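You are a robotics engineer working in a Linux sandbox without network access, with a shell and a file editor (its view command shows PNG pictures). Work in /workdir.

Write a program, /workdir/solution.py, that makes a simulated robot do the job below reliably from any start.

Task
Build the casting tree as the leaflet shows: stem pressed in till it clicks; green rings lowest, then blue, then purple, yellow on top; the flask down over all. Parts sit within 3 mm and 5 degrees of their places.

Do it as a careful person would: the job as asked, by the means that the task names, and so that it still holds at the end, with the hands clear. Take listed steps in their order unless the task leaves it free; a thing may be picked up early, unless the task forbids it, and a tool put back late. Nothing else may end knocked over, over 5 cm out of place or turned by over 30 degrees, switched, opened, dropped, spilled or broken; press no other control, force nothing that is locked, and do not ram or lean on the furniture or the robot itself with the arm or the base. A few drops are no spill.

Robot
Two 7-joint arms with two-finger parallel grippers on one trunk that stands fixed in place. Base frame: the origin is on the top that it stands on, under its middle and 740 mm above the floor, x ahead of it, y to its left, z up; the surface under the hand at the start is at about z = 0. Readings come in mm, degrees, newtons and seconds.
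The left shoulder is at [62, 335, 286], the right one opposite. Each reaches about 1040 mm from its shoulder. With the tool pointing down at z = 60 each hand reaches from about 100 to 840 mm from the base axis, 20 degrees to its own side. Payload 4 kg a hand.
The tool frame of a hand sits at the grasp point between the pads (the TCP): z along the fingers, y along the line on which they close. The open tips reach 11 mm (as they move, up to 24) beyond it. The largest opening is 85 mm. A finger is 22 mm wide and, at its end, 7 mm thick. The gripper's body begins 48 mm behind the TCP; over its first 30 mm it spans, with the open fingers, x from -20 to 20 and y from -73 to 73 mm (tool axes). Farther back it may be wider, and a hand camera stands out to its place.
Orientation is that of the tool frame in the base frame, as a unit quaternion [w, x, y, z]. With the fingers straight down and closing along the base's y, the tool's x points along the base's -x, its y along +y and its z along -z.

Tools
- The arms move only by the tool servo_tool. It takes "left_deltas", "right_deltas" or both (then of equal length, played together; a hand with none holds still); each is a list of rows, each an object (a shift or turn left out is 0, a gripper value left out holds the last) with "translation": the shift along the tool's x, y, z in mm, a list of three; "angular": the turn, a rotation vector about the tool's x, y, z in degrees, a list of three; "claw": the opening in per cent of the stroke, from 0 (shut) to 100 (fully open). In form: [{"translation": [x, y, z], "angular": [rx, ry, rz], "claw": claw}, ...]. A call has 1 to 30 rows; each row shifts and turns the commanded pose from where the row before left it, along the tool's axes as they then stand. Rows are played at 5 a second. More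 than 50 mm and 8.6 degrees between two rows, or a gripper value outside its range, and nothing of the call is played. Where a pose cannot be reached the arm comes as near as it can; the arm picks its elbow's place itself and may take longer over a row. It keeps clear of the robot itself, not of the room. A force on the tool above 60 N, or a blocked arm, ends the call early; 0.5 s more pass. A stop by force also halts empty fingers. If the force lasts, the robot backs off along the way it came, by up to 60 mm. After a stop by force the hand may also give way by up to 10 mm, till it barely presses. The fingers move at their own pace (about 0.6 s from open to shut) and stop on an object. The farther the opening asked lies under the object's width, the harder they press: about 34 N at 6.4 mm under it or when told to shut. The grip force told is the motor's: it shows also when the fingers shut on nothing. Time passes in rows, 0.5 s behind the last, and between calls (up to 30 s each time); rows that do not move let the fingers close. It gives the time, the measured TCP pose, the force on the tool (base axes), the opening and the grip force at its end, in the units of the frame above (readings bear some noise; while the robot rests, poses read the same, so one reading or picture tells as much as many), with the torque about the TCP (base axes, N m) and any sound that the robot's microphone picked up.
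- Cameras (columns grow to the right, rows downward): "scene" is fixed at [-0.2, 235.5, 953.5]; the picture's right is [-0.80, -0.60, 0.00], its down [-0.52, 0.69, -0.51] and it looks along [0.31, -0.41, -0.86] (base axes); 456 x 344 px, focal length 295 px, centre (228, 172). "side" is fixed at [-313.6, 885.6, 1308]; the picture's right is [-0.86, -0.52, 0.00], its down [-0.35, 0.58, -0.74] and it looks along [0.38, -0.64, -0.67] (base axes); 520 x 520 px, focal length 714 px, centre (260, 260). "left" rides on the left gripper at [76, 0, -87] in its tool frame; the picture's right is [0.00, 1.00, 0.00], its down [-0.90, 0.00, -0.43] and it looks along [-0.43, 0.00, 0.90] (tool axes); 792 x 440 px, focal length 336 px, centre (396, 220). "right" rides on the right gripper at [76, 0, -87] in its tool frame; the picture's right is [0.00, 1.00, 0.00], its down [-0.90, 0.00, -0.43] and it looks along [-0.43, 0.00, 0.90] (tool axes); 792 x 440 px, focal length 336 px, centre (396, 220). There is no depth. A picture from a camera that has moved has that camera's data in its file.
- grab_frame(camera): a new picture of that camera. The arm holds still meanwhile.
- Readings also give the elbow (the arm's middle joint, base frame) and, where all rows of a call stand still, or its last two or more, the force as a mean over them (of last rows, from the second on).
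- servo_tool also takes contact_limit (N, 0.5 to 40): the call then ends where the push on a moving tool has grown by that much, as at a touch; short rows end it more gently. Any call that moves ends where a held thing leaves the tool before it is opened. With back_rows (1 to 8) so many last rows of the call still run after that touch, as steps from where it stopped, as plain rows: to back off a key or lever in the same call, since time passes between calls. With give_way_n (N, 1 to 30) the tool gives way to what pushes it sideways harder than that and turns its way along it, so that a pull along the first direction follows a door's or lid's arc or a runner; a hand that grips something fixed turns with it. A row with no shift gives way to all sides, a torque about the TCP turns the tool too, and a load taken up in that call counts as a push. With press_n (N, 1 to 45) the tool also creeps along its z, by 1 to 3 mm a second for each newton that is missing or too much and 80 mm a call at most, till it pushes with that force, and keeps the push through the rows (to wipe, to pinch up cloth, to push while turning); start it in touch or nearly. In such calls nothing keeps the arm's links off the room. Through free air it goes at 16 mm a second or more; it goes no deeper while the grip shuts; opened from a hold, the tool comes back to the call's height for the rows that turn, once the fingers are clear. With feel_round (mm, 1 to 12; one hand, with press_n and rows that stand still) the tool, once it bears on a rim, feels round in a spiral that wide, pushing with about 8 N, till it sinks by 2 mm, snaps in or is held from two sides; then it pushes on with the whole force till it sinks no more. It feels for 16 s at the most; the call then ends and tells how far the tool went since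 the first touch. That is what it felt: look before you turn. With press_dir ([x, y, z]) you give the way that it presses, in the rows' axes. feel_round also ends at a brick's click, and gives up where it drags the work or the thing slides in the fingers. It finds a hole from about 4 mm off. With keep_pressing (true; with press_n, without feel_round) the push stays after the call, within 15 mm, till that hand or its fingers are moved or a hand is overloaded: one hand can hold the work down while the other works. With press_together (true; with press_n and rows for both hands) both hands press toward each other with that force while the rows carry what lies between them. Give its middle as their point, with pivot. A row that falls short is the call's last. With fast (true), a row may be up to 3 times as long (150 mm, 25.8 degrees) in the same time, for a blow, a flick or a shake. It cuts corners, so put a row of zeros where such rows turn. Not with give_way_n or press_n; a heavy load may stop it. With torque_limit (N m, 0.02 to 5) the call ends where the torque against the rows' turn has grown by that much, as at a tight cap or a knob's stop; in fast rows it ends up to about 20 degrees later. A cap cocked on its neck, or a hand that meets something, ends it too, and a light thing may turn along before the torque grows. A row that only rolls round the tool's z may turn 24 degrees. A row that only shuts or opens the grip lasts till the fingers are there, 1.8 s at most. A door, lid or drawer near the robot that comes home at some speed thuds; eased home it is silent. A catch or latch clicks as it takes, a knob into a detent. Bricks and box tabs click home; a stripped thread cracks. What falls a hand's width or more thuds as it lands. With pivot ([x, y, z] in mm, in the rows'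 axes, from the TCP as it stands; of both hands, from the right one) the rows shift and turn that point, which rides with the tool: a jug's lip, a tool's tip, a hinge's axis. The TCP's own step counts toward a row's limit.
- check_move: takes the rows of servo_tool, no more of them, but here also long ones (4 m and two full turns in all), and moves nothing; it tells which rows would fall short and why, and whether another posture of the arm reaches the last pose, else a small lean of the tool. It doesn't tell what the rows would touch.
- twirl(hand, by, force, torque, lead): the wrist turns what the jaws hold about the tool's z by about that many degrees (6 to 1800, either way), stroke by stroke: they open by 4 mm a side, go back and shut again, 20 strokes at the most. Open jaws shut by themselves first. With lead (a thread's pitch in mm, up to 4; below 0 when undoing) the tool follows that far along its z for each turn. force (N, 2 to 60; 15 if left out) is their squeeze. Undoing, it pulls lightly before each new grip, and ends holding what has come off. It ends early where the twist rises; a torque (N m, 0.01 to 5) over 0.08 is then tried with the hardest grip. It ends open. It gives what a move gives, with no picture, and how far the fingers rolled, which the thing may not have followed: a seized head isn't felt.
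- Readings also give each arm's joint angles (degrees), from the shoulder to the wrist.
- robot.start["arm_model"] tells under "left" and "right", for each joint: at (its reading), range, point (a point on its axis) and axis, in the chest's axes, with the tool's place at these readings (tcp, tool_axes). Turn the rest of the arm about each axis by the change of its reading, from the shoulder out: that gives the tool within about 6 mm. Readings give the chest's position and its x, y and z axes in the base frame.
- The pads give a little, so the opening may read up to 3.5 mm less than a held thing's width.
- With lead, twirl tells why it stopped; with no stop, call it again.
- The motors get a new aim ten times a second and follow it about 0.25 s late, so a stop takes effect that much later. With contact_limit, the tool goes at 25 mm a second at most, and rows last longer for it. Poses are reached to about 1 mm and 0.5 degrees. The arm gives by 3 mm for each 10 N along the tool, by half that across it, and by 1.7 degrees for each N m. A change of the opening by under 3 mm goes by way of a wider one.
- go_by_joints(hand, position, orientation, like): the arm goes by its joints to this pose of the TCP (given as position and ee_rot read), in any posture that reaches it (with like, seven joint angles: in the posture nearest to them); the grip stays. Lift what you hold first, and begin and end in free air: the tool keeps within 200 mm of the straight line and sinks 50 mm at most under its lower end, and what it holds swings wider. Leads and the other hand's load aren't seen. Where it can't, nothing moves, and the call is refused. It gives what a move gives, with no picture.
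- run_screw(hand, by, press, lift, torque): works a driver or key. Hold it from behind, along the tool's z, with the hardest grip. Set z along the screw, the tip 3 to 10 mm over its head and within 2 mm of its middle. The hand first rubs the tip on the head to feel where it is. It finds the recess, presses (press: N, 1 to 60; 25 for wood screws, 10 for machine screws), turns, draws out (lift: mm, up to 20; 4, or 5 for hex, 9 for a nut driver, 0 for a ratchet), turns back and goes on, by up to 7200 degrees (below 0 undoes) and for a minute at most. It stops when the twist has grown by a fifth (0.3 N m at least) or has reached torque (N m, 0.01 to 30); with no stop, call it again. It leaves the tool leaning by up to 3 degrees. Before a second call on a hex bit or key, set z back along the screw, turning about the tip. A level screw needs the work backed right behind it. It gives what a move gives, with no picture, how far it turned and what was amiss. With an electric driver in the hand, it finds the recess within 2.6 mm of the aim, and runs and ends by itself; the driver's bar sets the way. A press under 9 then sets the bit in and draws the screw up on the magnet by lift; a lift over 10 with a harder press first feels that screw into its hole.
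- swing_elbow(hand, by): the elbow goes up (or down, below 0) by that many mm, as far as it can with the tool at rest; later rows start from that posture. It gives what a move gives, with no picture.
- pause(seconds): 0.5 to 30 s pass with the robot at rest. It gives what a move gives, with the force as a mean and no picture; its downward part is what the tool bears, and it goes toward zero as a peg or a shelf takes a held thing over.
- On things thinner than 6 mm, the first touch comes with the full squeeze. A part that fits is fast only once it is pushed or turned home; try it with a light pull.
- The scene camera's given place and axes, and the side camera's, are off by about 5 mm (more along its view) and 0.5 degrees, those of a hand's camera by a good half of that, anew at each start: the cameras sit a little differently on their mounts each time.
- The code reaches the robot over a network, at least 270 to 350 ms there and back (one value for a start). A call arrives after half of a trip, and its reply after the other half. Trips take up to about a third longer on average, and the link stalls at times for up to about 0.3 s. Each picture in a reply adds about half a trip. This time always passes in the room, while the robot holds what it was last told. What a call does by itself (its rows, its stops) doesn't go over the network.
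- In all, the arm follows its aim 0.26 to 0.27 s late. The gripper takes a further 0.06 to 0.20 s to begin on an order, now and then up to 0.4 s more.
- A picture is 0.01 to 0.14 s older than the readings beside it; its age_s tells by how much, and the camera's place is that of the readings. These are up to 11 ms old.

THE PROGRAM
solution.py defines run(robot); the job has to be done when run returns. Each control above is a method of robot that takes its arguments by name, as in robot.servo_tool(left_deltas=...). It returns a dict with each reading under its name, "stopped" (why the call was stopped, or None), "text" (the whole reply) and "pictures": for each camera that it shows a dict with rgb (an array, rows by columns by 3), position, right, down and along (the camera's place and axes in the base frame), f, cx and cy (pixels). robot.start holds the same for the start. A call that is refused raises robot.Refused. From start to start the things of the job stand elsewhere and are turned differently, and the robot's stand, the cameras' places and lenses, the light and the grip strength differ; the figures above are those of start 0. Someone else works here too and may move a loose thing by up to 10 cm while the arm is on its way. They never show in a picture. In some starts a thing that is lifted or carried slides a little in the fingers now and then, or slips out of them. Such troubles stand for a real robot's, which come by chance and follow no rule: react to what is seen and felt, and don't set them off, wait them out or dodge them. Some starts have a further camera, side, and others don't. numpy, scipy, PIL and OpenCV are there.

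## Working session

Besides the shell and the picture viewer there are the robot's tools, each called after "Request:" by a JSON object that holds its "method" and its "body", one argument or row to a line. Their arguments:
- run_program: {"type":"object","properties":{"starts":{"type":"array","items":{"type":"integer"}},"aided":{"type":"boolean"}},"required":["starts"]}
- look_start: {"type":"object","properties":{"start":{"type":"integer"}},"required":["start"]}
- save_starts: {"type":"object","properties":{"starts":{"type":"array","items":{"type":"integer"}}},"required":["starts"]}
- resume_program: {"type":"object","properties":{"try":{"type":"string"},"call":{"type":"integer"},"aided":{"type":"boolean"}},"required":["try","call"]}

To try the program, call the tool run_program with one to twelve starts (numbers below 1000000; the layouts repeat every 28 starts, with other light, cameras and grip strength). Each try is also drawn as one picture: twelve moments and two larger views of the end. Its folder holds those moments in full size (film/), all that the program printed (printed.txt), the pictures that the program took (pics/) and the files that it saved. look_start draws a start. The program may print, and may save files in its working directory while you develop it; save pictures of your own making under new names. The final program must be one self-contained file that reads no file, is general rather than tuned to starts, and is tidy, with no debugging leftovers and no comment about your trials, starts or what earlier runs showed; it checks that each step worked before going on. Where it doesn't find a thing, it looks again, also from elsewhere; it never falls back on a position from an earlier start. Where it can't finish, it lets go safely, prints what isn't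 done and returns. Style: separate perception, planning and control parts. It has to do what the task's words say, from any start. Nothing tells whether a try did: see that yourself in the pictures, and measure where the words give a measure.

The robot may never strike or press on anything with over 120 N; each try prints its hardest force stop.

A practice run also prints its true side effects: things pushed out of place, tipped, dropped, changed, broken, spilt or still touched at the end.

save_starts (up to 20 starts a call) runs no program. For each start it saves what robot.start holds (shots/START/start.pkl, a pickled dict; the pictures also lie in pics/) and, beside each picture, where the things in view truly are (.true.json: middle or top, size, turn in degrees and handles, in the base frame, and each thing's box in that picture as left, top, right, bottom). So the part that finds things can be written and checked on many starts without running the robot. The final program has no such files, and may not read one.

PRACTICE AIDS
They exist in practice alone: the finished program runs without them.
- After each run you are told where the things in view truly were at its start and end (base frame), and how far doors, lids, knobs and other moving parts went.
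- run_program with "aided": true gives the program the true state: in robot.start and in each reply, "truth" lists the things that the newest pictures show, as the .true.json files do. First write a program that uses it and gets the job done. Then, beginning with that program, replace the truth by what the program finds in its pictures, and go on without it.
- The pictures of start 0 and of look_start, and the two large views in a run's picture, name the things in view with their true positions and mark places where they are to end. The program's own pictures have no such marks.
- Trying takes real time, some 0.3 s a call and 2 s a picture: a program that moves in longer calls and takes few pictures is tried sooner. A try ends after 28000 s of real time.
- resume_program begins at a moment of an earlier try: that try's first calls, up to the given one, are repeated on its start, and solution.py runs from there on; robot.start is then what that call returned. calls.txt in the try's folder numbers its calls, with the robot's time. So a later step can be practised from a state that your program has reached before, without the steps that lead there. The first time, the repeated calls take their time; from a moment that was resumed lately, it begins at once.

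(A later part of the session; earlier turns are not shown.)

```bash
cd /workdir; grep -h -A0 "push left" runs/025_start140/log.txt | head -24; grep -h "reply" runs/02[1-6]*/log.txt | awk '{print $4,$5,$6,$7,$8}' | grep -v None | cut -c1-60 | sed 's/\[.*//' | sort | uniq -c | sort -rn | head; for r in 010 011 012; do echo == $r; tail -40 runs/${r}_start0/solution.py | cut -c1-220; tail -30 runs/${r}_start0/printed.txt | cut -c1-200; done
```

```text
[ 357.8   533]  push left -3.6 off [ 0.5 -0.6 -3.6 -0.1 -0.  -0.2] F [-0.   0.1 -0.2]
--
[ 362.6   544]  push left 2.7 off [0.3 0.6 2.7 0.2 0.1 0.2] F [-0.8  4.5 15.4]
--
[ 460.2   691]  push left -0.1 off [ 0.3 -0.8 -0.1 -0.1 -0.1  0.1] F [ 0.9 -2.   4.2]
--
[ 551.1   819]  push left -0.4 off [-0.1 -0.1 -0.4  0.1  0.1  0.2] F [ 0.2 -0.5  0.5]
--
[ 771.8  1130]  push left -0.5 off [-0.3 -0.8 -0.5 -0.3 -0.2 -0.6] F [0.6 0.2 0.4]
--
[ 845.0  1237]  push left -0.6 off [-0.2  0.  -0.6 -0.2 -0.1  0.2] F [ 0.2 -0.8  0.6]
--
[ 918.0  1347]  push left -0.0 off [-0.4  0.  -0.  -0.2 -0.1  0.1] F [-0.  -0.6  0.3]
--
[1154.3  1678]  push left -0.2 off [-0.2 -0.2 -0.2 -0.3  0.2 -0.1] F [0.2 0.2 0.1]
--
[1404.1  2033]  push left 0.4 off [-0.2  1.1  0.4  0.3  0.1 -0. ] F [-0.   0.2  0.6]
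--
[1470.3  2136]  push left -0.3 off [ 0.  -0.  -0.3 -0.2  0.2 -0. ] F [ 0.8 -2.1  4.1]
--
[1877.3  2703]  push left -0.2 off [-0.1 -0.2 -0.2 -0.2 -0.1 -0. ] F [0.2 0.1 0.7]
--
[1941.8  2806]  push left -0.7 off [-0.1 -0.4 -0.7 -0.  -0.1  0. ] F [-0.2  0.4  0.6]
--
     15 reply touch snap 
      1 touch snap 
      1 stopped in row 15 (left
      1 stopped in row 11 (right
      1 reply stopped in row 21
== 010
        if name in t['name']: print('   T',t['name'],t['centre'],t['yaw'],t['tilt'],t['foot_top_z'])
def trn(b,name,near,r=40):
    for t in b.last['truth']:
        if name in t['name'] and np.linalg.norm(np.array(t['centre'])-near)<r: print('   T',t['name'],t['centre'],t['yaw'],t['tilt'],t['foot_top_z'],t['size'])
def ringtool(C,up,plane,al,flip,back=17):
    # C ring centre, up ring axis (away from peg), plane: tangential direction; al: angle; flip camera side
    n=np.cross(plane,up); z=-(np.cos(np.radians(al))*up-np.sin(np.radians(al))*n); y=plane*flip; x=np.cross(y,z)
    return C-z*back,np.c_[x,y,z]
def socket(B,tier,az):
    e=np.array([np.cos(np.radians(az)),np.sin(np.radians(az)),0]); a=e*np.sin(np.radians(40))+[0,0,np.cos(np.radians(40))]
    return B+e*15.9+[0,0,38+39.6+27*tier],a,np.cross([0,0,1.],e)
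def run(robot):
    b=Bot2(robot) if 'arm_model' in robot.start else None
    np.set_printoptions(suppress=True); h='right'
    B=np.array([348.8,-149.95,0]); Z=np.array([0,0,1.])
    b.claw(h,100)
    for i,(yaw,tilt,d) in enumerate([(45,45,170),(90,50,170),(135,45,170),(180,50,170)]):
        Rz=rv([0,0,yaw+180]); al=Rz@np.array([np.sin(np.radians(tilt)),0,-np.cos(np.radians(tilt))])
        Rz=rv([0,0,yaw]); al=Rz@np.array([np.sin(np.radians(tilt)),0,-np.cos(np.radians(tilt))])
        p,R=look_pose(B+[0,0,110],al,d,Rz@[1,0,0])
        if i==0: b.goto(h,p,R,240)
        else: b.move(h,p,R)
        b.grab(h,f't{i}')
    C=np.array([164,-11,35.]); pl=rv([0,0,-101])@[1,0,0]
    p,R=ringtool(C,Z,pl,20,1); print(R)
    b.goto(h,p+[0,0,60],R,240); b.claw(h,38); b.grab(h,'pre')
    b.move(h,p,R); b.grab(h,'at'); b.claw(h,0); show(b,h,'grip'); b.grab(h,'grip'); trn(b,'signet',C)
    for k in range(5):
        b.servo(h,b.rows(*b.cmd[h],b.cmd[h][0]+[0,0,3],R)+[{},{}]); show(b,h,f'up{k}')
    b.move(h,p+[0,0,100],R); b.grab(h,'lift'); trn(b,'signet',C+[0,0,100])
    M,a,t=socket(B,0,-135)
    p,R=ringtool(M+a*36,a,t,20,1); print(R)
    b.goto(h,p+a*40,R,240); b.move(h,p,R); b.grab(h,'over'); trn(b,'signet',M+a*36)
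    for k in range(22):
        b.servo(h,b.rows(*b.cmd[h],b.cmd[h][0]-a*(3 if k==0 else 1),R)+[{},{}]); show(b,h,f'in{k}')
        d=b.pose(h)[0]-p; print('     along',round(d@a+5,1),'lat',np.round([d@t,d@np.cross(t,a)],2),'Fa',round(np.array(b.last[h+'_mean force'])@a,1))
        if np.linalg.norm(b.last[h+'_force'])>10: break
    b.grab(h,'in'); trn(b,'signet',M+a*20)
    b.claw(h,36); show(b,h,'open')
    b.move(h,b.cmd[h][0]-R[:,2]*50,R); b.grab(h,'out'); trn(b,'signet',M+a*20)
     along -1.3 lat [ 0.67 -0.37] Fa 4.2
in6 121.5 [321.1, -178.4, 116.4] F [0.6, -4.1, 6.7] mean [0.82, -3.71, 6.01] M [-0.04, -0.12, -0.07] gap 22.7 33.5  
     along -2.0 lat [ 0.53 -0.89] Fa 5.9
in7 123.0 [321.0, -178.4, 116.4] F [-0.1, -4.4, 7.8] mean [-0.07, -4.52, 7.61] M [-0.07, -0.09, -0.06] gap 22.7 33.9  
     along -1.9 lat [ 0.46 -0.84] Fa 7.9
in8 124.5 [322.5, -177.0, 113.7] F [2.5, -1.9, 2.7] mean [2.67, -1.94, 2.2] M [-0.03, -0.15, -0.12] gap 22.7 33.8  
     along -5.3 lat [ 0.53 -0.67] Fa 1.4
in9 126.0 [323.0, -176.6, 112.7] F [1.4, -1.3, 2.0] mean [2.49, -1.85, 2.36] M [0.01, -0.13, -0.09] gap 22.7 33.5  
     along -6.5 lat [ 0.6  -0.52] Fa 1.5
in10 127.5 [323.3, -176.3, 112.2] F [2.6, -1.9, 1.8] mean [2.54, -1.72, 1.94] M [-0.06, -0.14, -0.09] gap 22.7 33.8  
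     along -7.1 lat [ 0.6  -0.52] Fa 1.1
in11 129.0 [323.9, -175.9, 111.7] F [1.4, -1.5, 2.0] mean [2.25, -1.53, 1.54] M [-0.01, -0.14, -0.07] gap 22.7 33.7  
     along -8.0 lat [ 0.74 -0.74] Fa 0.9
in12 130.4 [324.4, -175.5, 110.2] F [2.3, -1.0, 2.2] mean [2.68, -1.19, 2.04] M [-0.02, -0.13, -0.07] gap 22.7 34.3  
     along -9.5 lat [ 0.81 -0.26] Fa 0.9
in13 131.9 [324.6, -175.2, 109.9] F [2.3, -1.1, 3.2] mean [2.22, -1.37, 2.36] M [-0.01, -0.11, -0.07] gap 22.7 34.1  
     along -10.0 lat [ 0.74 -0.34] Fa 1.4
in14 133.4 [325.0, -174.7, 109.5] F [1.2, -1.6, 3.2] mean [1.25, -1.35, 2.82] M [-0.02, -0.09, -0.03] gap 22.7 33.9  
     along -10.7 lat [ 0.67 -0.57] Fa 2.2
in15 135.0 [324.9, -174.7, 109.4] F [1.5, -2.1, 6.2] mean [1.65, -2.98, 6.8] M [0.01, -0.15, -0.06] gap 22.7 33.2  
     along -10.7 lat [ 0.6  -0.45] Fa 5.8
in16 136.4 [325.0, -174.7, 109.4] F [-1.0, -4.0, 7.3] mean [0.21, -4.04, 7.44] M [-0.04, -0.13, -0.07] gap 22.7 34.0  
     along -10.8 lat [ 0.67 -0.51] Fa 7.4
in17 137.9 [324.8, -174.8, 109.2] F [-0.7, -4.7, 9.7] mean [-1.1, -4.58, 10.67] M [-0.01, -0.09, -0.05] gap 22.7 33.8  
     along -10.8 lat [ 0.6  -0.22] Fa 10.8
   T signet ring pattern [332.0, -167.0, 86.0] -44.0 42 [66.0, 107.0] [23.0, 11.0, 44.0]
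claw 30.5 0.1
open 140.7 [324.7, -174.8, 109.2] F [0.3, -0.2, -0.3] mean [0.1, 0.05, -0.01] M [0.0, 0.01, -0.02] gap 30.5 0.1  
move right [ 314.1 -184.7  152.8] err [-0.78 -0.93  0.78] [ 0.11 -0.16  0.15] F [0.1, -0.1, 0.3] q [-45.7, 38.6, -98.1, 142.6, 68.9, 42.0, -55.8] t 142.4
   T signet ring pattern [332.0, -168.0, 86.0] -44.0 46 [66.0, 105.0] [23.0, 11.0, 44.0]
== 011
    for i in range(4):
        pm,Rm=b.pose(h); e=np.asarray(p)-pm
        if np.linalg.norm(e)<tol: break
        pc,Rc=b.cmd[h]; b.servo(h,b.rows(pc,Rc,pc+e*0.8,Rc)+[{},{}]); print('   corr',np.round(b.pose(h)[0]-p,2))
def tr(b,name):
    for t in b.last['truth']:
        if name in t['name']: print('   T',t['name'],t['centre'],t['yaw'],t['tilt'],t['foot_top_z'])
def trn(b,name,near,r=40):
    for t in b.last['truth']:
        if name in t['name'] and np.linalg.norm(np.array(t['centre'])-near)<r: print('   T',t['name'],t['centre'],t['yaw'],t['tilt'],t['foot_top_z'],t['size'])
def ringtool(C,up,plane,al,flip,back=17):
    # C ring centre, up ring axis (away from peg), plane: tangential direction; al: angle; flip camera side
    n=np.cross(plane,up); z=-(np.cos(np.radians(al))*up-np.sin(np.radians(al))*n); y=plane*flip; x=np.cross(y,z)
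    return C-z*back,np.c_[x,y,z]
def socket(B,tier,az):
    e=np.array([np.cos(np.radians(az)),np.sin(np.radians(az)),0]); a=e*np.sin(np.radians(40))+[0,0,np.cos(np.radians(40))]
    return B+e*15.9+[0,0,38+39.6+27*tier],a,np.cross([0,0,1.],e)
def run(robot):
    b=Bot2(robot); np.set_printoptions(suppress=True); h='right'
    B=np.array([348.8,-149.95,0]); Z=np.array([0,0,1.])
    M,a,t=socket(B,0,-135); n=np.cross(t,a)
    p,R=ringtool(M+a*36,a,t,20,1)
    b.cmd[h]=(p-a*20,R)
    def step(d,tag):
        b.servo(h,b.rows(*b.cmd[h],b.cmd[h][0]+d,b.cmd[h][1])+[{},{}]); e=b.pose(h)[0]-p; F=np.array(b.last[h+'_mean force'])
        print(tag,'along',round(e@a+5,1),'lat',np.round([e@t,e@n],2),'F',np.round([F@a,F@t,F@n],1),b.last.get('heard'),b.last[h+'_finger_gap'],b.last['stopped'])
    step(t*1.5,'t'); step(t*1,'t')
    for k in range(6): step(-a*1.5,'push')
    b.grab(h,'in'); trn(b,'signet',M+a*20)
    for k in range(5): step(a*3,'pull')
    b.grab(h,'in2'); trn(b,'signet',M+a*20)
    for k in range(4): step(-a*2,'push')
    b.claw(h,36); show(b,h,'open')
    b.move(h,b.cmd[h][0]-R[:,2]*90,R); b.grab(h,'out'); trn(b,'signet',M+a*20); b.claw(h,100)
    for i,(yaw,tilt,d) in enumerate([(135,50,150),(135,65,150),(100,60,150)]):
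        Rz=rv([0,0,yaw]); al=Rz@np.array([np.sin(np.radians(tilt)),0,-np.cos(np.radians(tilt))])
        p,R=look_pose(B+[0,0,120],al,d+30,Rz@[1,0,0])
        if i==0: b.goto(h,p,R,240)
        else: b.move(h,p,R)
        b.grab(h,f't{i}'); trn(b,'signet',M+a*20)
push along -11.3 lat [1.31 1.33] F [19.  -0.6 -2.1] None 22.8 None
push along -11.5 lat [1.31 1.63] F [21.  -0.7 -1.7] None 22.8 None
push along -12.7 lat [1.31 2.14] F [24.   0.1 -1.7] None 22.8 None
push along -14.2 lat [1.17 2.27] F [24.5  0.5 -1.8] None 22.3 None
push along -15.4 lat [0.88 1.96] F [24.4  0.7 -1.1] None 22.3 None
   T signet ring pattern [332.0, -168.0, 85.0] -43.0 47 [66.0, 105.0] [23.0, 11.0, 44.0]
pull along -15.4 lat [1.03 1.96] F [18.7 -1.3 -0.8] None 22.3 None
pull along -15.2 lat [1.1  1.95] F [ 6.8 -0.9  1.3] None 22.3 None
pull along -14.6 lat [1.52 1.26] F [-1.  -1.7  2.9] None 22.3 None
pull along -11.9 lat [1.87 0.75] F [-1.1 -2.2  2. ] None 22.3 None
pull along -8.5 lat [2.09 0.76] F [-1.  -2.7  1. ] None 22.3 None
   T signet ring pattern [330.0, -171.0, 91.0] -43.0 44 [71.0, 111.0] [23.0, 11.0, 44.0]
push along -10.0 lat [1.94 0.88] F [ 0.6 -1.8  0.9] None 22.3 None
push along -11.6 lat [1.8  0.89] F [ 1.5 -2.7  0.2] None 22.3 None
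push along -14.3 lat [1.66 0.59] F [ 0.9 -2.1  0.2] None 22.3 None
push along -14.8 lat [1.66 0.63] F [ 3.6 -3.2 -0.4] None 22.3 None
claw 29.9 0.2
open 164.6 [326.9, -174.2, 105.6] F [0.0, -0.3, -0.5] mean [-0.22, 0.05, 0.03] M [-0.03, 0.0, 0.02] gap 29.9 0.2  
move right [ 307.1 -195.2  188.9] err [ 0.22 -1.7   1.33] [-0.01  0.17  0.03] F [0.1, -0.5, 0.4] q [-54.1, 41.2, -111.7, 139.1, 58.0, 51.2, -47.5] t 166.5
   T signet ring pattern [332.0, -168.0, 86.0] -44.0 46 [66.0, 105.0] [23.0, 11.0, 44.0]
claw 85.0 0.1
move right [ 307.1 -195.2  240. ] err [-1.18 -1.3   0.6 ] [-0.01  0.17  0.03] F [-0.2, -0.2, 0.1] q [-58.7, 42.1, -122.5, 132.4, 48.8, 60.8, -41.3] t 170.1
joints right [ 371.8 -173.   240. ] err [-0.34 -0.11  0.1 ] [ 0.21 -0.06  0.18] q [8.1, 19.2, -1.2, 101.9, -20.2, 74.8, -46.0] t 176.5 None
   like [  8.   19.3  -1.4 101.7 -20.   74.8 -46.5]
move right [ 371.8 -173.   188.2] err [-0.84  0.39 -1.2 ] [ 0.21 -0.06  0.18] F [-0.4, 0.0, -0.1] q [8.0, 23.5, -1.5, 106.8, -21.2, 66.0, -42.8] t 178.2
   T signet ring pattern [332.0, -168.0, 86.0] -44.0 46 [66.0, 105.0] [23.0, 11.0, 44.0]
move right [ 383.5 -184.7  177.4] err [-0.04  0.19 -0.85] [ 0.27 -0.24  0.14] F [0.6, 0.6, -0.5] q [-1.2, 34.3, -2.6, 99.9, -26.8, 76.8, -32.5] t 180.5
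   T signet ring pattern [332.0, -168.0, 86.0] -44.0 46 [66.0, 105.0] [23.0, 11.0, 44.0]
move right [ 356.4 -193.2  181.5] err [ 0.57 -0.09 -0.41] [-0.    0.02  0.03] F [0.3, -0.2, -0.2] q [-4.2, 18.9, 2.9, 123.2, -41.3, 57.3, -44.1] t 183.3
   T signet ring pattern [332.0, -168.0, 86.0] -44.0 46 [66.0, 105.0] [23.0, 11.0, 44.0]
== 012
def trn(b,name,near,r=40):
    for t in b.last['truth']:
        if name in t['name'] and np.linalg.norm(np.array(t['centre'])-near)<r: print('   T',t['name'],t['centre'],t['yaw'],t['tilt'],t['foot_top_z'],t['size'])
def ringtool(C,up,plane,al,flip,back=17):
    # C ring centre, up ring axis (away from peg), plane: tangential direction; al: angle; flip camera side
    n=np.cross(plane,up); z=-(np.cos(np.radians(al))*up-np.sin(np.radians(al))*n); y=plane*flip; x=np.cross(y,z)
    return C-z*back,np.c_[x,y,z]
def socket(B,tier,az):
    e=np.array([np.cos(np.radians(az)),np.sin(np.radians(az)),0]); a=e*np.sin(np.radians(40))+[0,0,np.cos(np.radians(40))]
    return B+e*15.9+[0,0,38+39.6+27*tier],a,np.cross([0,0,1.],e)
def run(robot):
    b=Bot2(robot); np.set_printoptions(suppress=True); h='right'
    B=np.array([348.8,-149.95,0]); Z=np.array([0,0,1.])
    b.goto(h,[330,-100,300],down(180)); b.claw(h,35)
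    p,R=look_pose([330,-100,400],[0,-1,-.1],380,[0,0,1]); b.goto('left',p,R); b.grab('left','side35')
    b.claw(h,100); b.grab('left','side100')
    b.move(h,[330,-100,300],down(90)); b.grab('left','front100'); b.claw(h,35); b.grab('left','front35'); b.claw(h,0); b.grab('left','front0')
    b.move(h,[330,-100,300],down(250)); b.grab('left','cam')
    b.goto('left',[350,450,350],down(-90))
    b.claw(h,38)
    for be in(0,20,45):
        R=rv([be,0,0])@down(-90) if False else rv([0,be,0])@down(0)
        R=rv([0,0,100])@R
        P=np.array([470,-270,45.]); 
        if be==0: b.goto(h,P,R,230)
        else: b.move(h,P,R)
        b.servo(h,b.rows(P,R,P-[0,0,30],R,step=1.5),contact_limit=4); b.last=robot.pause(seconds=.5); show(b,h,f'touch{be}'); print(R)
        b.move(h,P,R)
    b.move(h,P+[0,0,200],R)
    F=np.array([492,-448,0.]); e=np.array([1.,0,0]); R=down(90)
    b.goto(h,F+e*50+[0,0,200],R,240); b.claw(h,25); b.grab(h,'fpre')
    b.move(h,F+e*50+[0,0,148],R); b.grab(h,'fat'); b.claw(h,0); show(b,h,'grip'); tr(b,'flask')
    b.move(h,F+e*50+[0,0,148+60],R); show(b,h,'lift'); b.grab(h,'flift'); tr(b,'flask')
    b.move(h,F+e*50+[0,0,148+200],R,step=25); b.move(h,B+e*50+[0,0,348],R,step=25); show(b,h,'over'); b.grab(h,'fover'); tr(b,'flask')
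    b.move(h,B+e*50+[0,0,148+110],R,step=10); show(b,h,'mid'); b.grab(h,'fmid'); tr(b,'flask')
    b.move(h,B+e*50+[0,0,148+52],R,step=10); show(b,h,'low'); b.grab(h,'flow'); tr(b,'flask')
    for k in range(16):
        b.servo(h,[{'translation':[0,0,2]},{},{}]); show(b,h,f'in{k}')
        if b.last[h+'_force'][2]>22: break
    b.grab(h,'fin'); tr(b,'flask'); b.claw(h,20); b.move(h,B+e*50+[0,0,270],R); b.grab(h,'fout'); tr(b,'flask')
   T casting flask [494.0, -449.0, 135.0] 160.0 1 [58.0, 212.0]
move right [ 542. -448.  348.] err [ 0.  -0.1  0.1] [0.   0.16 0.16] F [0.2, -0.4, -4.7] q [-11.0, 25.6, 5.1, 65.8, -2.2, 88.8, -74.3] t 236.4
move right [ 398.8 -150.   348. ] err [-0.3   0.55  0.6 ] [0.   0.   0.16] F [-0.6, -0.2, -3.7] q [22.5, 10.1, -6.6, 87.6, 1.1, 82.3, -119.1] t 240.5
over 240.5 [398.5, -149.4, 348.6] F [-0.6, -0.2, -3.7] mean [0.17, 0.17, -4.72] M [-0.04, -0.22, 0.02] gap 4.1 30.8  
   T casting flask [350.0, -150.0, 275.0] 160.0 1 [199.0, 352.0]
move right [ 398.8 -150.   258. ] err [ 0.1  -0.45 -0.4 ] [0.   0.   0.16] F [0.2, -0.4, -4.2] q [20.2, 13.7, -9.3, 100.5, 2.4, 66.0, -120.2] t 244.1
mid 244.1 [398.9, -150.4, 257.6] F [0.2, -0.4, -4.2] mean [-0.07, 0.02, -4.65] M [-0.01, -0.2, 0.04] gap 4.1 30.3  
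   T casting flask [350.0, -151.0, 184.0] 160.0 1 [108.0, 261.0]
move right [ 398.8 -150.   200. ] err [ 0.5  -0.05 -0.2 ] [0.   0.   0.16] F [-0.4, 0.3, -4.6] q [20.9, 17.7, -8.8, 107.0, 3.2, 55.5, -121.0] t 247.1
low 247.1 [399.3, -150.0, 199.8] F [-0.4, 0.3, -4.6] mean [-0.39, 0.0, -4.52] M [0.01, -0.2, 0.03] gap 4.1 30.8  
   T casting flask [351.0, -150.0, 127.0] 160.0 1 [50.0, 203.0]
in0 249.2 [399.5, -150.1, 197.7] F [0.5, -0.2, -4.1] mean [-0.34, 0.15, -4.49] M [-0.03, -0.22, -0.01] gap 4.1 30.8  
in1 250.7 [399.2, -150.2, 195.2] F [0.3, -0.2, -4.2] mean [0.27, -0.1, -4.46] M [0.0, -0.22, -0.02] gap 4.1 30.3  
in2 252.2 [399.5, -150.1, 193.8] F [0.1, -0.7, -5.1] mean [-0.1, -0.15, -4.37] M [0.02, -0.22, 0.0] gap 4.1 30.8  
in3 253.7 [399.6, -149.8, 192.6] F [-0.7, -0.3, -1.2] mean [-1.06, 0.02, -1.01] M [0.03, -0.06, -0.02] gap 4.1 30.7  
in4 255.1 [398.9, -149.9, 189.3] F [-0.3, 0.6, -5.6] mean [-1.03, 0.13, -4.09] M [0.02, -0.07, -0.02] gap 4.1 30.9  
in5 256.6 [399.1, -149.6, 187.7] F [-0.7, 0.6, -3.7] mean [-1.13, -0.12, -3.62] M [0.0, -0.06, 0.02] gap 4.1 31.0  
in6 258.1 [398.9, -149.8, 185.5] F [-1.1, -0.3, -4.8] mean [-0.59, 0.19, -3.81] M [0.06, -0.1, 0.02] gap 4.1 31.0  
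in7 259.7 [398.8, -149.6, 183.7] F [-1.6, 0.1, -2.8] mean [-1.06, -0.18, -4.33] M [0.01, 0.07, -0.02] gap 4.1 30.6  
in8 261.2 [399.1, -149.2, 182.7] F [-0.4, 1.1, -0.4] mean [-0.38, 0.14, -1.13] M [-0.02, 0.03, 0.03] gap 4.1 30.6  
in9 262.7 [399.1, -149.3, 182.7] F [-1.2, -0.2, 4.9] mean [-1.26, -0.55, 4.47] M [0.02, 0.02, -0.02] gap 4.1 31.0  
in10 264.1 [399.2, -149.2, 182.7] F [-1.8, -0.9, 8.3] mean [-2.06, -0.98, 8.41] M [-0.11, 0.07, -0.04] gap 4.1 30.8  
in11 265.6 [399.5, -149.2, 182.7] F [-2.5, -1.2, 13.1] mean [-2.83, -1.6, 12.65] M [-0.09, 0.08, 0.05] gap 4.1 30.9  
in12 267.1 [399.6, -149.2, 182.7] F [-2.6, -1.3, 15.9] mean [-2.56, -1.01, 16.62] M [-0.12, 0.11, -0.02] gap 4.1 30.3  
in13 268.6 [400.0, -149.3, 182.9] F [-2.6, -2.1, 20.2] mean [-3.07, -1.61, 20.51] M [-0.1, 0.21, 0.0] gap 4.1 30.3  
in14 270.1 [400.3, -149.0, 182.8] F [-3.1, -3.0, 25.1] mean [-3.16, -3.33, 24.73] M [-0.15, 0.25, 0.02] gap 4.1 31.0  
   T casting flask [351.0, -150.0, 111.0] 160.0 1 [34.0, 187.0]
claw 16.9 0.0
move right [ 398.8 -150.   270. ] err [ 1.1  -0.05 -1.6 ] [0.08 0.08 0.16] F [-0.6, 0.8, -0.7] q [21.0, 13.2, -8.2, 99.0, 1.8, 68.0, -119.6] t 275.1
   T casting flask [350.0, -150.0, 110.0] 160.0 0 [34.0, 186.0]
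```

```bash
cd /workdir; cat src/5_control.py; cat dev/mkresume.py; cat dev/t83.py | head -30
```

```text
# ======================================================================================
# Control
# ======================================================================================

class Trouble(Exception):
    """A step did not go as planned; the job looks again and retries."""


class NoWay(Trouble):
    """A hand cannot get to a pose; nothing has been moved."""


class Slipped(Trouble):
    """The load sits in the hand otherwise than the plan reckoned with."""


class Stuck(Exception):
    """The job cannot be finished."""


class Arm:
    """One arm with its hand and camera. It tracks the commanded pose, which rows are relative to."""

    def __init__(self, robot, name):
        self.robot, self.name, self.reading = robot, name, robot.start
        self.deltas = f"{name}_deltas"
        self.side = 1 if name == "left" else -1
        self.chain = Chain(robot.start["arm_model"][name], robot.start["chest position"])
        self.parking = pointing_down([330, self.side * 560 - 50, 380], -self.side * 90)
        self.failures = []
        self.camera = Camera()
        self.aim = self.pose
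        self.load = self.hold = self.grasp = self.planned_hold = self.width = None
        self.busy = True
        self.heard = ""

    def sense(self, key):
        return np.array(self.reading[f"{self.name}_{key}"], float)

    @property
    def pose(self):
        w, x, y, z = self.sense("ee_rot")
        return Pose(self.sense("position"), Rotation.from_quat([x, y, z, w]).as_matrix())

    @property
    def joints(self):
        return self.sense("joint angles")

    @property
    def gap(self):
        return float(self.sense("finger_gap"))

    @property
    def force(self):
        """The push on the tool; a mean where the last call ended at rest."""
        return self.sense("mean force" if f"{self.name}_mean force" in self.reading else "force")

    @property
    def holds_load(self):
        return abs(self.gap - self.width) < 0.7 * self.width

    def _take(self, reply):
        self.reading = reply
        self.heard += str(reply.get("heard") or "")

    @contextlib.contextmanager
    def remembering_failure(self, pose):
        """Notes the pose if the work from there fails, so that later plans prefer others."""
        try:
            yield
        except Trouble:
            self.failures.append(pose)
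            raise

    def _rows(self, poses):
        steps = [a.offset_to(b) for a, b in zip([self.aim] + poses, poses)]
        return [{"translation": step[:3].round(4).tolist(), "angular": step[3:].round(4).tolist()} for step in steps]

    def reaches(self, route, *onward):
        """Whether the robot itself finds that the arm gets along the route, and on through further poses."""
        poses = route[::-(len(route) // 22 + 1)][::-1]
        for pose in onward:
            poses += straight(poses[-1] if poses else self.aim, pose, 120)[-2:]
        return not poses or "fall short" not in self.robot.check_move(**{self.deltas: self._rows(poses)})["text"]

    def follow(self, poses, gap=None, rest=2, touch=None):
        """Plays one row per pose. With touch (N) it ends at a contact, and returns whether it did."""
        poses = list(poses)
        poses += [poses[-1] if poses else self.aim] * rest
        limits = {"contact_limit": touch} if touch else {}
        for first in range(0, len(poses), 30):
            track = poses[first:first + 30]
            rows = self._rows(track)
            if gap is not None:
                rows[0]["claw"] = float(np.clip(100 * gap / STROKE, 0, 100))
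            self._take(self.robot.servo_tool(**{self.deltas: rows}, **limits))
            stopped = self.reading["stopped"]
            if stopped:
                self.settle()
                if touch and "as was asked" in stopped:
                    return True
                raise Trouble(f"the {self.name} arm was stopped: {stopped}")
            self.aim = track[-1]
        return False

    def move(self, *goals, step=45.0, **options):
        """Goes in straight lines through the goals."""
        poses, last = [], self.aim
        for goal in goals:
            poses += straight(last, goal, step)
            last = goal
        return self.follow(poses, **options)

    def settle(self):
        """Waits until the tool is at rest. The next move starts from where it then truly is."""
        for _ in range(8):
            before = self.pose
            self._take(self.robot.pause(seconds=0.5))
            distance, angle = before.apart(self.pose)
            if distance < 0.25 and angle < 0.12:
                break
        self.aim = self.pose

    def lift_elbow(self):
        """Brings the arm back to the elbow-up posture that the plans reckon with."""
        postures = np.array([self.joints, self.chain.solve([self.pose], self.joints)[0][0]])
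        now, wanted = self.chain.forward(postures)[2][:, 3]
        if np.linalg.norm(wanted - now) > 90 and wanted[2] - now[2] > 8:
            with contextlib.suppress(self.robot.Refused):
                self._take(self.robot.swing_elbow(hand=self.name, by=float(wanted[2] - now[2])))
                self.settle()

    def go_by_joints(self, goal):
        x, y, z, w = Rotation.from_matrix(goal.R).as_quat().tolist()
        self._take(self.robot.go_by_joints(hand=self.name, position=goal.p.tolist(), orientation=[w, x, y, z],
                                           like=self.chain.solve([goal])[0][0].tolist()))
        self.settle()

    def creep(self, goal, lead):
        """Comes to the goal from the side of the step lead, making good on each leg what the last one missed."""
        for share in (1, 0.5, 0):
            self.move(goal.shifted(lead * share), step=4, rest=1)
            self.settle()

    def open(self, gap):
        self.load = self.hold = self.grasp = None
        self.follow([], gap=gap, rest=1)

    def shut(self):
        self.follow([], gap=0, rest=1)

    def look(self):
        self.settle()
        picture = self.robot.grab_frame(camera=self.name)["pictures"][self.name]
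        return self.camera.view(picture, self.pose.p, self.gap)


import sys,pickle,numpy as np
run,n,stop=sys.argv[1],int(sys.argv[2]),sys.argv[3]
d=pickle.load(open(f'/workdir/runs/{run}/v{n:03d}.pkl','rb')); st=pickle.load(open(f'/workdir/runs/{run}/start.pkl','rb'))
th=[(k,np.round(p,2).tolist(),np.round(R,6).tolist()) for k,p,R,pl in d['things'] if pl=='built']
print(f'''
_TH = {th!r}
_MODEL = {st['arm_model']!r}
_init0 = Builder.__init__
def _init1(b, robot):
    robot.start.setdefault('arm_model', _MODEL); _init0(b, robot)
    b.bench.things = [Thing(k, Pose(p, squared_up(R)), 'built') for k, p, R in _TH]
Builder.__init__ = _init1
def _stop(b):
    if b.bench.undone()[0] == {stop!r}: raise Stuck('dev stop')
_wrap(Builder, 'step', before=_stop)
''')
from t81 import *
for s in (140,146,162):
    B=load(f'024_start{s}'); t=B.bench.all('blue','loose')[0]; B.bench.lean_leaflet()
    V=[lv(f'024_start{s}',i) for i in range(13,30) if os.path.exists(f'/workdir/runs/024_start{s}/v{i:03d}.pkl')]
    L=[x for v in V for x in v.truth if 'leaflet' in x['name']][0]
    g=bench_grid(CELL); loc=(g-np.r_[L['centre'][:2],0])@turn(UP*L['yaw']); true=np.where((abs(loc[...,0])<210)&(abs(loc[...,1])<96.5),(loc[...,1]+96.5)*265/193,0)
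    d=(B.bench.heights-true)[true>5]; print(s,'map-true',np.percentile(d,[0,1,5,50,95]))
    sc=Scene(B.bench,t); G=grips(t)
    for w in sorted({g.width for g in G}):
        g=[x for x in G if x.width==w]; shut=hand_balls(w); balls=np.r_[hand_balls(opening(w)),shut[shut[:,3]<4]]
        r=sc.clearance([x.pose@x.hold.inverse() for x in g],balls); print(w,len(g),np.sort(r)[::-1][:5])
    show(B,'blue')
```

```bash
cd /workdir; cat src/1_geometry.py src/3a_camera.py src/3b_calib.py src/4a_kin.py; head -30 src/4b_plan.py | head -3; python3 -m pyflakes solution.py 2>&1 | head; grep -n -i -E "trial|start [0-9]|run [0-9]|debug|todo|earlier run|truth|pickle|open\(" solution.py
```

```text
"""Builds the casting tree: stem, green, blue and purple rings, the yellow ring, then the flask.

Units are millimetres, degrees and newtons. The parts of this file: geometry, models of the things
and of the robot, perception, planning, control, and the job that uses them.
"""
import contextlib
import copy
import itertools
from collections import namedtuple
from functools import cached_property

import cv2
import numpy as np
from scipy import ndimage
from scipy.optimize import linear_sum_assignment
from scipy.spatial import cKDTree
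from scipy.spatial.transform import Rotation


# ======================================================================================
# Geometry
# ======================================================================================

EAST, NORTH, UP = np.eye(3)


def unit(v):
    v = np.asarray(v, float)
    return v / np.linalg.norm(v, axis=-1, keepdims=True)


def turn(vector):
    """Rotation matrix (or matrices) of a rotation vector in degrees."""
    return Rotation.from_rotvec(np.radians(vector)).as_matrix()


def turn_vector(matrix):
    return np.degrees(Rotation.from_matrix(matrix).as_rotvec())


def squared_up(matrix):
    """The rotation matrix nearest to a rounded one."""
    return Rotation.from_matrix(matrix).as_matrix()


def angle_between(a, b):
    return float(np.degrees(np.arccos(np.clip(unit(a) @ unit(b), -1, 1))))


def heading(direction):
    return float(np.degrees(np.arctan2(direction[1], direction[0])))


def distances(points, a, b):
    """From each point to the segment between a and b."""
    share = np.clip((points - a) @ (b - a) / ((b - a) @ (b - a)), 0, 1)
    return np.linalg.norm(points - a - share[..., None] * (b - a), axis=-1)


class Pose:
    """A rigid placement; calling it maps points from its own frame to the outer one."""

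    def __init__(self, p=(0, 0, 0), R=np.eye(3)):
        self.p, self.R = np.array(p, float), np.array(R, float)

    def __call__(self, points):
        return np.asarray(points) @ self.R.T + self.p

    def __matmul__(self, other):
        return Pose(self(other.p), self.R @ other.R)

    @property
    def axis(self):
        return self.R[:, 2]

    def inverse(self):
        return Pose(-self.p @ self.R, self.R.T)

    def shifted(self, step):
        """Moved by a step in the outer frame."""
        return Pose(self.p + step, self.R)

    def nudged(self, change):
        """Moved and turned by six numbers in its own frame."""
        return self @ Pose(change[:3], turn(change[3:]))

    def offset_to(self, other):
        """The six numbers that nudge this pose onto the other."""
        return np.r_[(other.p - self.p) @ self.R, turn_vector(self.R.T @ other.R)]

    def apart(self, other):
        offset = self.offset_to(other)
        return np.linalg.norm(offset[:3]), np.linalg.norm(offset[3:])

    def toward(self, other, share):
        return self.nudged(self.offset_to(other) * share)


def spun(yaw, p=(0, 0, 0)):
    return Pose(p, turn(UP * yaw))


def pointing_down(p, yaw, lean=0.0):
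    """A tool pose with the fingers down; a positive lean makes the camera look more steeply."""
    return Pose(p, turn(UP * yaw) @ np.diag([-1.0, 1.0, -1.0]) @ turn(NORTH * lean))


# ======================================================================================
# Perception: cameras and colours
# ======================================================================================

BENCH = np.array([[-50.0, -580.0], [690.0, 440.0]])
WOOD = np.array([170.0, 147.0, 117.0])

# Each colour is a set of conditions on u = log(red / green), v = log(blue / green) and the brightness.
TINTS = {
    "green": lambda u, v, light: [ramp(-0.6 * v - u, 0.05, 0.14), ramp(v, -0.07, -0.17), ramp(u, 0.11, 0.05)],
    "blue": lambda u, v, light: [ramp(v - u, 0.1, 0.55), ramp(u, 0, -0.2)],
    "purple": lambda u, v, light: [ramp(u + v, 0.1, 0.5), ramp(v, -0.05, 0.15), ramp(u, 0.03, 0.15)],
    "yellow": lambda u, v, light: [ramp(u + v, -0.2, -0.45), ramp(u, 0.02, 0.08), ramp(u, 0.6, 0.4)],
    "stem": lambda u, v, light: [ramp(u + 0.3 * v, 0.25, 0.6), ramp(v - 0.3 * u, 0.05, -0.1)],
    "base": lambda u, v, light: [ramp(light, 105, 80), ramp(v, -0.2, -0.1), ramp(np.abs(u), 0.35, 0.2)],
    "wood": lambda u, v, light: [ramp(np.abs(u + 0.58 * v), 0.07, 0.03), ramp(np.abs(v + 0.25), 0.14, 0.1),
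                                 ramp(light, 40, 60)],
    "flask": lambda u, v, light: [ramp(np.log(light / cv2.morphologyEx(light, cv2.MORPH_OPEN, np.ones((7, 7)))),
                                       0.03, 0.25), ramp(v, -0.3, -0.18)],
}


def sample(image, pixels, outside=0.0):
    """The image's values at pixels of any shape."""
    flat = np.asarray(pixels, np.float32).reshape(-1, 2)
    padded = np.resize(flat, (len(flat) // 1000 + 1, 1000, 2))
    values = cv2.remap(image, padded, None, cv2.INTER_LINEAR, borderValue=(outside,) * 3)
    return values.reshape(-1, *image.shape[2:])[:len(flat)].reshape(pixels.shape[:-1] + image.shape[2:])


def ramp(values, low, high):
    return np.clip((values - low) / (high - low), 0, 1)


def with_shaded_lines(tint, light):
    """Adds thin dark lines near the tint: a dull colour does not show on narrow parts that lie in shade."""
    around = cv2.morphologyEx(light, cv2.MORPH_CLOSE, np.ones((9, 9)))
    lines = ramp(np.log(around / light), 0.2, 0.55) * ramp(around, 95, 130)
    near = cv2.dilate(cv2.erode(tint, np.ones((3, 3))), cv2.getStructuringElement(cv2.MORPH_ELLIPSE, (25, 25)))
    return np.maximum(tint, np.minimum(lines, near)).astype(np.float32)


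def paint(canvas, outlines, value=1):
    """Fills the convex hull of each set of pixels."""
    for pixels in outlines:
        hull = cv2.convexHull(np.round(np.clip(pixels, -9999, 9999) * 16).astype(np.int32))
        cv2.fillConvexPoly(canvas, hull, value, shift=4)
    return canvas


class Camera:
    """A hand's camera, with what has been learnt about its mount and its colours."""

    def __init__(self):
        self.mount = CAMERA_MOUNT
        self.wood = WOOD
        self.offsets = []

    def view(self, picture, tool_position, gap):
        axes = squared_up(np.c_[picture["right"], picture["down"], picture["along"]])
        tool = Pose(picture["position"], axes) @ CAMERA_MOUNT.inverse()
        self.offsets.append(tool.p - tool_position)
        tool.p = (tool.p - np.mean(self.offsets, 0) + tool_position) / 2
        return View(self, picture["rgb"], picture["f"], (picture["cx"], picture["cy"]), tool, gap)


class View:
    """One picture, with the pose of the tool that took it. To save memory, it keeps only its latest tint."""

    def __init__(self, camera, rgb, focal, centre, tool, gap):
        self.camera, self.rgb, self.tool, self.gap = camera, np.asarray(rgb), tool, gap
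        self.focal, self.centre = focal, np.array(centre) - 0.5
        self.tinted = None, None

    @property
    def pose(self):
        return self.tool @ self.camera.mount

    def project(self, points):
        local = self.pose.inverse()(points)
        return local[..., :2] / local[..., 2:].clip(1) * self.focal + self.centre

    def rays(self, pixels):
        flat = (np.asarray(pixels) - self.centre) / self.focal
        return unit(np.concatenate([flat, np.ones_like(flat[..., :1])], -1)) @ self.pose.R.T

    def distance(self, point):
        return float(np.linalg.norm(point - self.pose.p))

    def blank(self):
        return np.zeros(self.rgb.shape[:2], np.uint8)

    @property
    def image(self):
        return self.rgb.astype(np.float32)

    @property
    def darkness(self):
        return -np.log(self.image.mean(2) + 15) / 0.7

    @cached_property
    def unhidden(self):
        """1 where the picture shows something other than the hand's own fingers."""
        fingers = paint(self.blank(), [self.project(self.tool(block)) for block in finger_blocks(self.gap)])
        return 1 - cv2.dilate(fingers, np.ones((3, 3))).astype(np.float32)

    def masked(self, points):
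        """The same picture, less what the convex hull of these points hides."""
        view = copy.copy(self)
        view.unhidden = self.unhidden * (1 - paint(self.blank(), [self.project(points)]))
        return view

    def shows(self, points):
        """Which points are in the picture and clear of the fingers; those between the pads always are."""
        held = np.abs(self.tool.inverse()(points)) < [40, self.gap / 2 - 0.5, 30]
        return (sample(self.unhidden, self.project(points)) > 0.99) | held.all(-1)

    def tint(self, kind):
        """How much each pixel has the colour of this kind of thing, from 0 to 1."""
        if self.tinted[0] != kind:
            light = cv2.GaussianBlur(self.image, (0, 0), 0.6) * np.float32(WOOD / self.camera.wood) + 4
            r, g, b = np.log(light).transpose(2, 0, 1)
            tint = np.minimum.reduce(TINTS[kind](r - g, b - g, light.mean(2))).astype(np.float32)
            self.tinted = kind, with_shaded_lines(tint, light.mean(2)) if kind in ("green", "purple") else tint
        return self.tinted[1]


# ======================================================================================
# Perception: outlines, and the calibration of a camera
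# ======================================================================================

def outline(shape, pose, view, spacing=1.5):
    """Points on the shape's outline (in its own frame), with their outward directions in the picture."""
    pixels = view.project(pose(shape.corners))
    low = pixels.min(0).clip(-50, 900) - 4
    pixels = pixels - low
    size = (pixels.max(0).clip(4, 1000) + 4).astype(int) * 3
    ends = np.cumsum([len(piece) for piece in shape.pieces])
    parts = np.split(pixels, ends[:-1])
    filled = paint(np.zeros(size[::-1], np.uint8), [3 * part for part in parts])
    hulls = [cv2.convexHull(part.astype(np.float32), returnPoints=False)[:, 0] + end - len(part)
             for part, end in zip(parts, ends)]
    a, b = np.concatenate(hulls), np.concatenate([np.roll(hull, -1) for hull in hulls])
    along = pixels[b] - pixels[a]
    lengths = np.linalg.norm(along, axis=1).clip(1e-6)
    run = np.r_[0, np.cumsum(lengths)]
    marks = np.arange(spacing / 2, run[-1], spacing)
    side = np.searchsorted(run, marks) - 1
    share = ((marks - run[side]) / lengths[side])[:, None]
    normals = along[side, ::-1] * [1, -1] / lengths[side, None]
    points = shape.corners[a[side]] * (1 - share) + shape.corners[b[side]] * share
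    beyond = (view.project(pose(points)) - low)[:, None] + normals[:, None] * np.array([[0.6], [1.5], [2.5]])
    outer = sample(filled, np.round(3 * beyond)).max(1) == 0
    return points[outer], normals[outer]


def find_edges(view, tint, pixels, normals, reach):
    """Where the tint falls off along each normal (without a tint: where the colour changes), and if clearly."""
    image, steps = view.image, np.arange(-reach - 2, reach + 2.01, 0.5)
    profile = sample(image if tint is None else tint, pixels[:, None] + normals[:, None] * steps[:, None])
    profile = np.log(profile + 15) if tint is None else profile
    fall = np.lib.stride_tricks.sliding_window_view(profile, 9, axis=1) @ np.sign(4 - np.arange(9)) / 4
    if tint is None:
        fall = np.tanh(4 * np.linalg.norm(fall, axis=-1)) * 0.6
    best = np.argmax(fall - 0.15 * np.abs(steps[4:-4]) / reach, 1)
    offsets = steps[4:-4][best]
    for _ in range(2):
        across = offsets[:, None] + np.arange(-1.75, 1.76, 0.25)
        colours = sample(image, pixels[:, None] + normals[:, None] * across[..., None])
        colours -= colours[:, -1:].copy()
        contrast = np.linalg.norm(colours[:, 0], axis=1)
        inner = np.einsum("ijk,ik->ij", colours, colours[:, 0]) / contrast.clip(1)[:, None] ** 2
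        offsets = offsets + np.clip((inner[:, 1:-1].sum(1) + 0.5) * 0.25 - 1.75, -1, 1)
    clear = (fall[np.arange(len(best)), best] > 0.35) & (contrast > 10)
    return pixels + normals * offsets[:, None], clear


def settle(errors, change, slack, softness, trusted=True):
    """One round of robust least squares. Slack is the plausible size of each unknown."""
    error = errors(change)
    J = np.array([errors(change + step) - error for step in 0.01 * np.eye(len(change))]).T / 0.01
    for _ in range(6):
        weights = trusted / (1 + (error / softness) ** 2)
        information = (J.T * weights) @ J + np.diag(slack ** -2.0)
        step = -np.linalg.solve(information, J.T @ (weights * error) + change / slack ** 2)
        change, error = change + step, error + J @ step
    return change, error, np.sqrt(np.diag(np.linalg.inv(information)))


def match_views(views):
    """Pairs of pixels that show the same spot in two views, as (view, pixels, view, pixels)."""
    sift, features, pairs = cv2.SIFT_create(1500, contrastThreshold=0.015, enable_precise_upscale=True), [], []
    for view in views:
        mask = cv2.erode(view.unhidden, np.ones((15, 15))).astype(np.uint8)
        spots, marks = sift.detectAndCompute(cv2.cvtColor(view.rgb, cv2.COLOR_RGB2GRAY), mask)
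        if len(spots) > 20:
            features.append((view, np.array([spot.pt for spot in spots]), marks))
    for (a, spots_a, marks_a), (b, spots_b, marks_b) in itertools.combinations(features, 2):
        good = [m for m, other in cv2.BFMatcher().knnMatch(marks_a, marks_b, k=2) if m.distance < 0.72 * other.distance]
        if len(good) > 5:
            pair = a, spots_a[[m.queryIdx for m in good]], b, spots_b[[m.trainIdx for m in good]]
            miss, points, sine = cross_rays(*pair)
            keep = (np.abs(miss) < 7) & (sine > 0.08) & (np.abs(points[:, 2] - 130) < 155)
            if keep.sum() > 5:
                pairs.append((a, pair[1][keep], b, pair[3][keep]))
    return pairs


def cross_rays(a, pixels_a, b, pixels_b):
    """By how many pixels the rays miss each other, where they come nearest, and the sine between them."""
    rays_a, rays_b, base = a.rays(pixels_a), b.rays(pixels_b), b.pose.p - a.pose.p
    normals = np.cross(rays_a, rays_b)
    sine = np.linalg.norm(normals, axis=-1).clip(1e-6)
    reach = (np.cross(base, rays_b) * normals).sum(-1) / sine ** 2
    points = a.pose.p + rays_a * reach[..., None]
    distance = np.hypot(reach, np.linalg.norm(points - b.pose.p, axis=-1))
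    return normals @ base / sine * a.focal / distance, points, sine


def pad_edges(view, reach):
    """Points of the open pads (base frame), their normals in the picture, and where they are seen."""
    points, normals = outline(pad_shape(view.gap), view.tool, view)
    keep = ((np.abs(points[:, 1]) < view.gap / 2 + 1) & (points[:, 2] > -22)) | (points[:, 2] > 3)
    points, normals = view.tool(points[keep]), normals[keep]
    found, clear = find_edges(view, view.darkness, view.project(points), normals, reach)
    return view, points[clear], normals[clear], found[clear]


def calibrate(views):
    """Learns a camera's mount from how its views fit together and show the pads, and the bench's colour."""
    camera, pairs, change = views[0].camera, match_views(views), np.zeros(6)

    def errors(change):
        camera.mount = CAMERA_MOUNT.nudged(change)
        misses = [cross_rays(*pair)[0] * min(1, (25 / len(pair[1])) ** 0.5) * 1.5 for pair in pairs]
        edges = [((view.project(points) - found) * normals).sum(1) * 0.5 for view, points, normals, found in pads]
        return np.concatenate(misses + edges + [np.zeros(1)])

    for reach, softness in ((0, 2.0), (0, 0.6), (12, 0.8), (6, 0.6), (3, 0.4), (1.5, 0.4)):
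        pads = [pad_edges(view, reach) for view in views if reach]
        change = settle(errors, change, np.array([6, 6, 6, 0.6, 0.6, 0.6]), softness)[0]
        camera.mount = CAMERA_MOUNT.nudged(change)
    grid = np.stack(np.meshgrid(np.arange(60, 520, 8), np.arange(-450, 250, 8), 0.0), -1).reshape(-1, 3)
    colours = np.concatenate([sample(view.image, view.project(grid[view.shows(grid)])) for view in views])
    warm = (colours[:, 0] > 1.25 * colours[:, 2]) & (colours[:, 0] > 40) & (colours[:, 0] < 250)
    camera.wood = np.median(colours[warm], 0)
    for view in views:
        vars(view).pop("unhidden", None)


# ======================================================================================
# Planning
# ======================================================================================

def straight(start, goal, step=45.0):
    """The poses after start on the straight way to goal, one for each row."""
    distance, angle = start.apart(goal)
    count = int(np.ceil(max(distance / step, angle / 8.0) - 1e-6))
    return [start.toward(goal, k / count) for k in range(1, count + 1)]


class Chain:
    """Kinematics of one arm, for many postures at once. Posts are the robot's parts that it must keep off."""

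    def __init__(self, model, chest):
        self.zero, self.limits = np.array(model["at"]), np.array(model["range"])
        self.points, self.axes = np.array(model["point"]) + chest, unit(model["axis"])
        self.tool = Pose(np.add(model["tcp"], chest), squared_up(np.transpose(model["tool_axes"])))
        self.skews = np.array([np.cross(np.eye(3), axis) for axis in self.axes])
        self.posts = [*MAST, self.links(self.zero)[0]]

    def forward(self, joints):
        """Tool positions and axes, and each joint's place and axis."""
        angles = np.radians(np.atleast_2d(joints) - self.zero)[..., None, None]
        R, t = np.tile(np.eye(3), (len(angles), 1, 1)), np.zeros((len(angles), 3))
        places, axes = [], []
        for j, skew in enumerate(self.skews):
            places.append(R @ self.points[j] + t)
            axes.append(R @ self.axes[j])
            R = R @ (np.eye(3) + np.sin(angles[:, j]) * skew + (1 - np.cos(angles[:, j])) * (skew @ skew))
            t = places[-1] - R @ self.points[j]
        return R @ self.tool.p + t, R @ self.tool.R, np.stack(places, 1), np.stack(axes, 1)

    def poses(self, joints):
        return [Pose(p, R) for p, R in zip(*self.forward(joints)[:2])]

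    def links(self, joints, radius=LINK_RADIUS):
        """The column, upper arm, forearm and hand in one posture, each as two ends and a radius."""
        at, _, places, _ = self.forward(joints)
        ends = [places[0, 0] * [1, 1, 0], *places[0, 1::2], at[0]]
        return [(a, b, radius) for a, b in zip(ends, ends[1:])]

    def solve(self, poses, seeds=None, rounds=45):
        """Elbow-up postures for the poses, and the slack of each (below 0: none found)."""
        p, R = np.array([pose.p for pose in poses]), np.array([pose.R for pose in poses])
        if seeds is None:
            reach = p - 300 * R[:, :, 2] - self.points[1]
            seeds = np.tile([0.0, 25, 0, 95, 0, 60, 0], (len(p), 1))
            seeds[:, 0] = np.degrees(np.arctan2(reach[:, 1], reach[:, 0])) * self.axes[0, 2]
        q = np.array(np.broadcast_to(seeds, (len(p), 7)), float)
        for k in range(rounds):
            at, axes_now, places, axes = self.forward(q)
            error = np.c_[(p - at) / 300, Rotation.from_matrix(R @ axes_now.transpose(0, 2, 1)).as_rotvec()]
            Jt = np.concatenate([np.cross(axes, at[:, None] - places) / 300, axes], 2)
            J = Jt.transpose(0, 2, 1)
            inverse = Jt @ np.linalg.inv(J @ Jt + 1e-3 * np.eye(6))
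            step = (inverse @ error[..., None])[..., 0]
            if k < rounds - 5:
                wish = np.cross(axes, places[:, 3:4] - places)[..., 2] / 400 * (np.arange(7) < 3)
                wish += (np.clip(q, self.limits[:, 0] + 25, self.limits[:, 1] - 25) - q) / 40
                step += 0.3 * (wish - (inverse @ (J @ wish[..., None]))[..., 0])
            q += np.degrees(step * np.minimum(1, 0.5 / np.abs(step).max(1, keepdims=True).clip(1e-9)))
            q[:, ::2] = (q[:, ::2] + 180) % 360 - 180
        at, axes_now, _, _ = self.forward(q)
        reached = (np.linalg.norm(p - at, axis=1) < 1) & (np.linalg.norm(R - axes_now, axis=(1, 2)) < 0.02)
        return q, np.where(reached, self.slack(q), -1.0)

    def slack(self, joints):
        """How many degrees each posture stays from the joints' limits and, at 2 mm a degree, from the posts."""
        at, R, places, _ = self.forward(joints)
        forearm = np.linspace(places[:, 3], places[:, 5], 6, axis=1)
        points = np.concatenate([forearm, at[:, None] + HAND_CORE[:, :3] @ R.transpose(0, 2, 1)], 1)
        radii = np.r_[np.full(6, LINK_RADIUS), HAND_CORE[:, 3]]
        room = np.min([distances(points, a, b) - radii - radius for a, b, radius in self.posts], (0, 2))
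        return np.minimum(np.minimum(joints - self.limits[:, 0], self.limits[:, 1] - joints).min(-1), room / 2)


def tool_centres(poses, balls):
    return np.array([pose(balls[:, :3]) for pose in poses])

python3.13: No module named pyflakes
1542:    def open(self, gap):
1790:        arm.open(opening(arm.width))
1959:                arm.open(max(arm.gap + 8, 20) if arm.gap < 30 else arm.gap)
```

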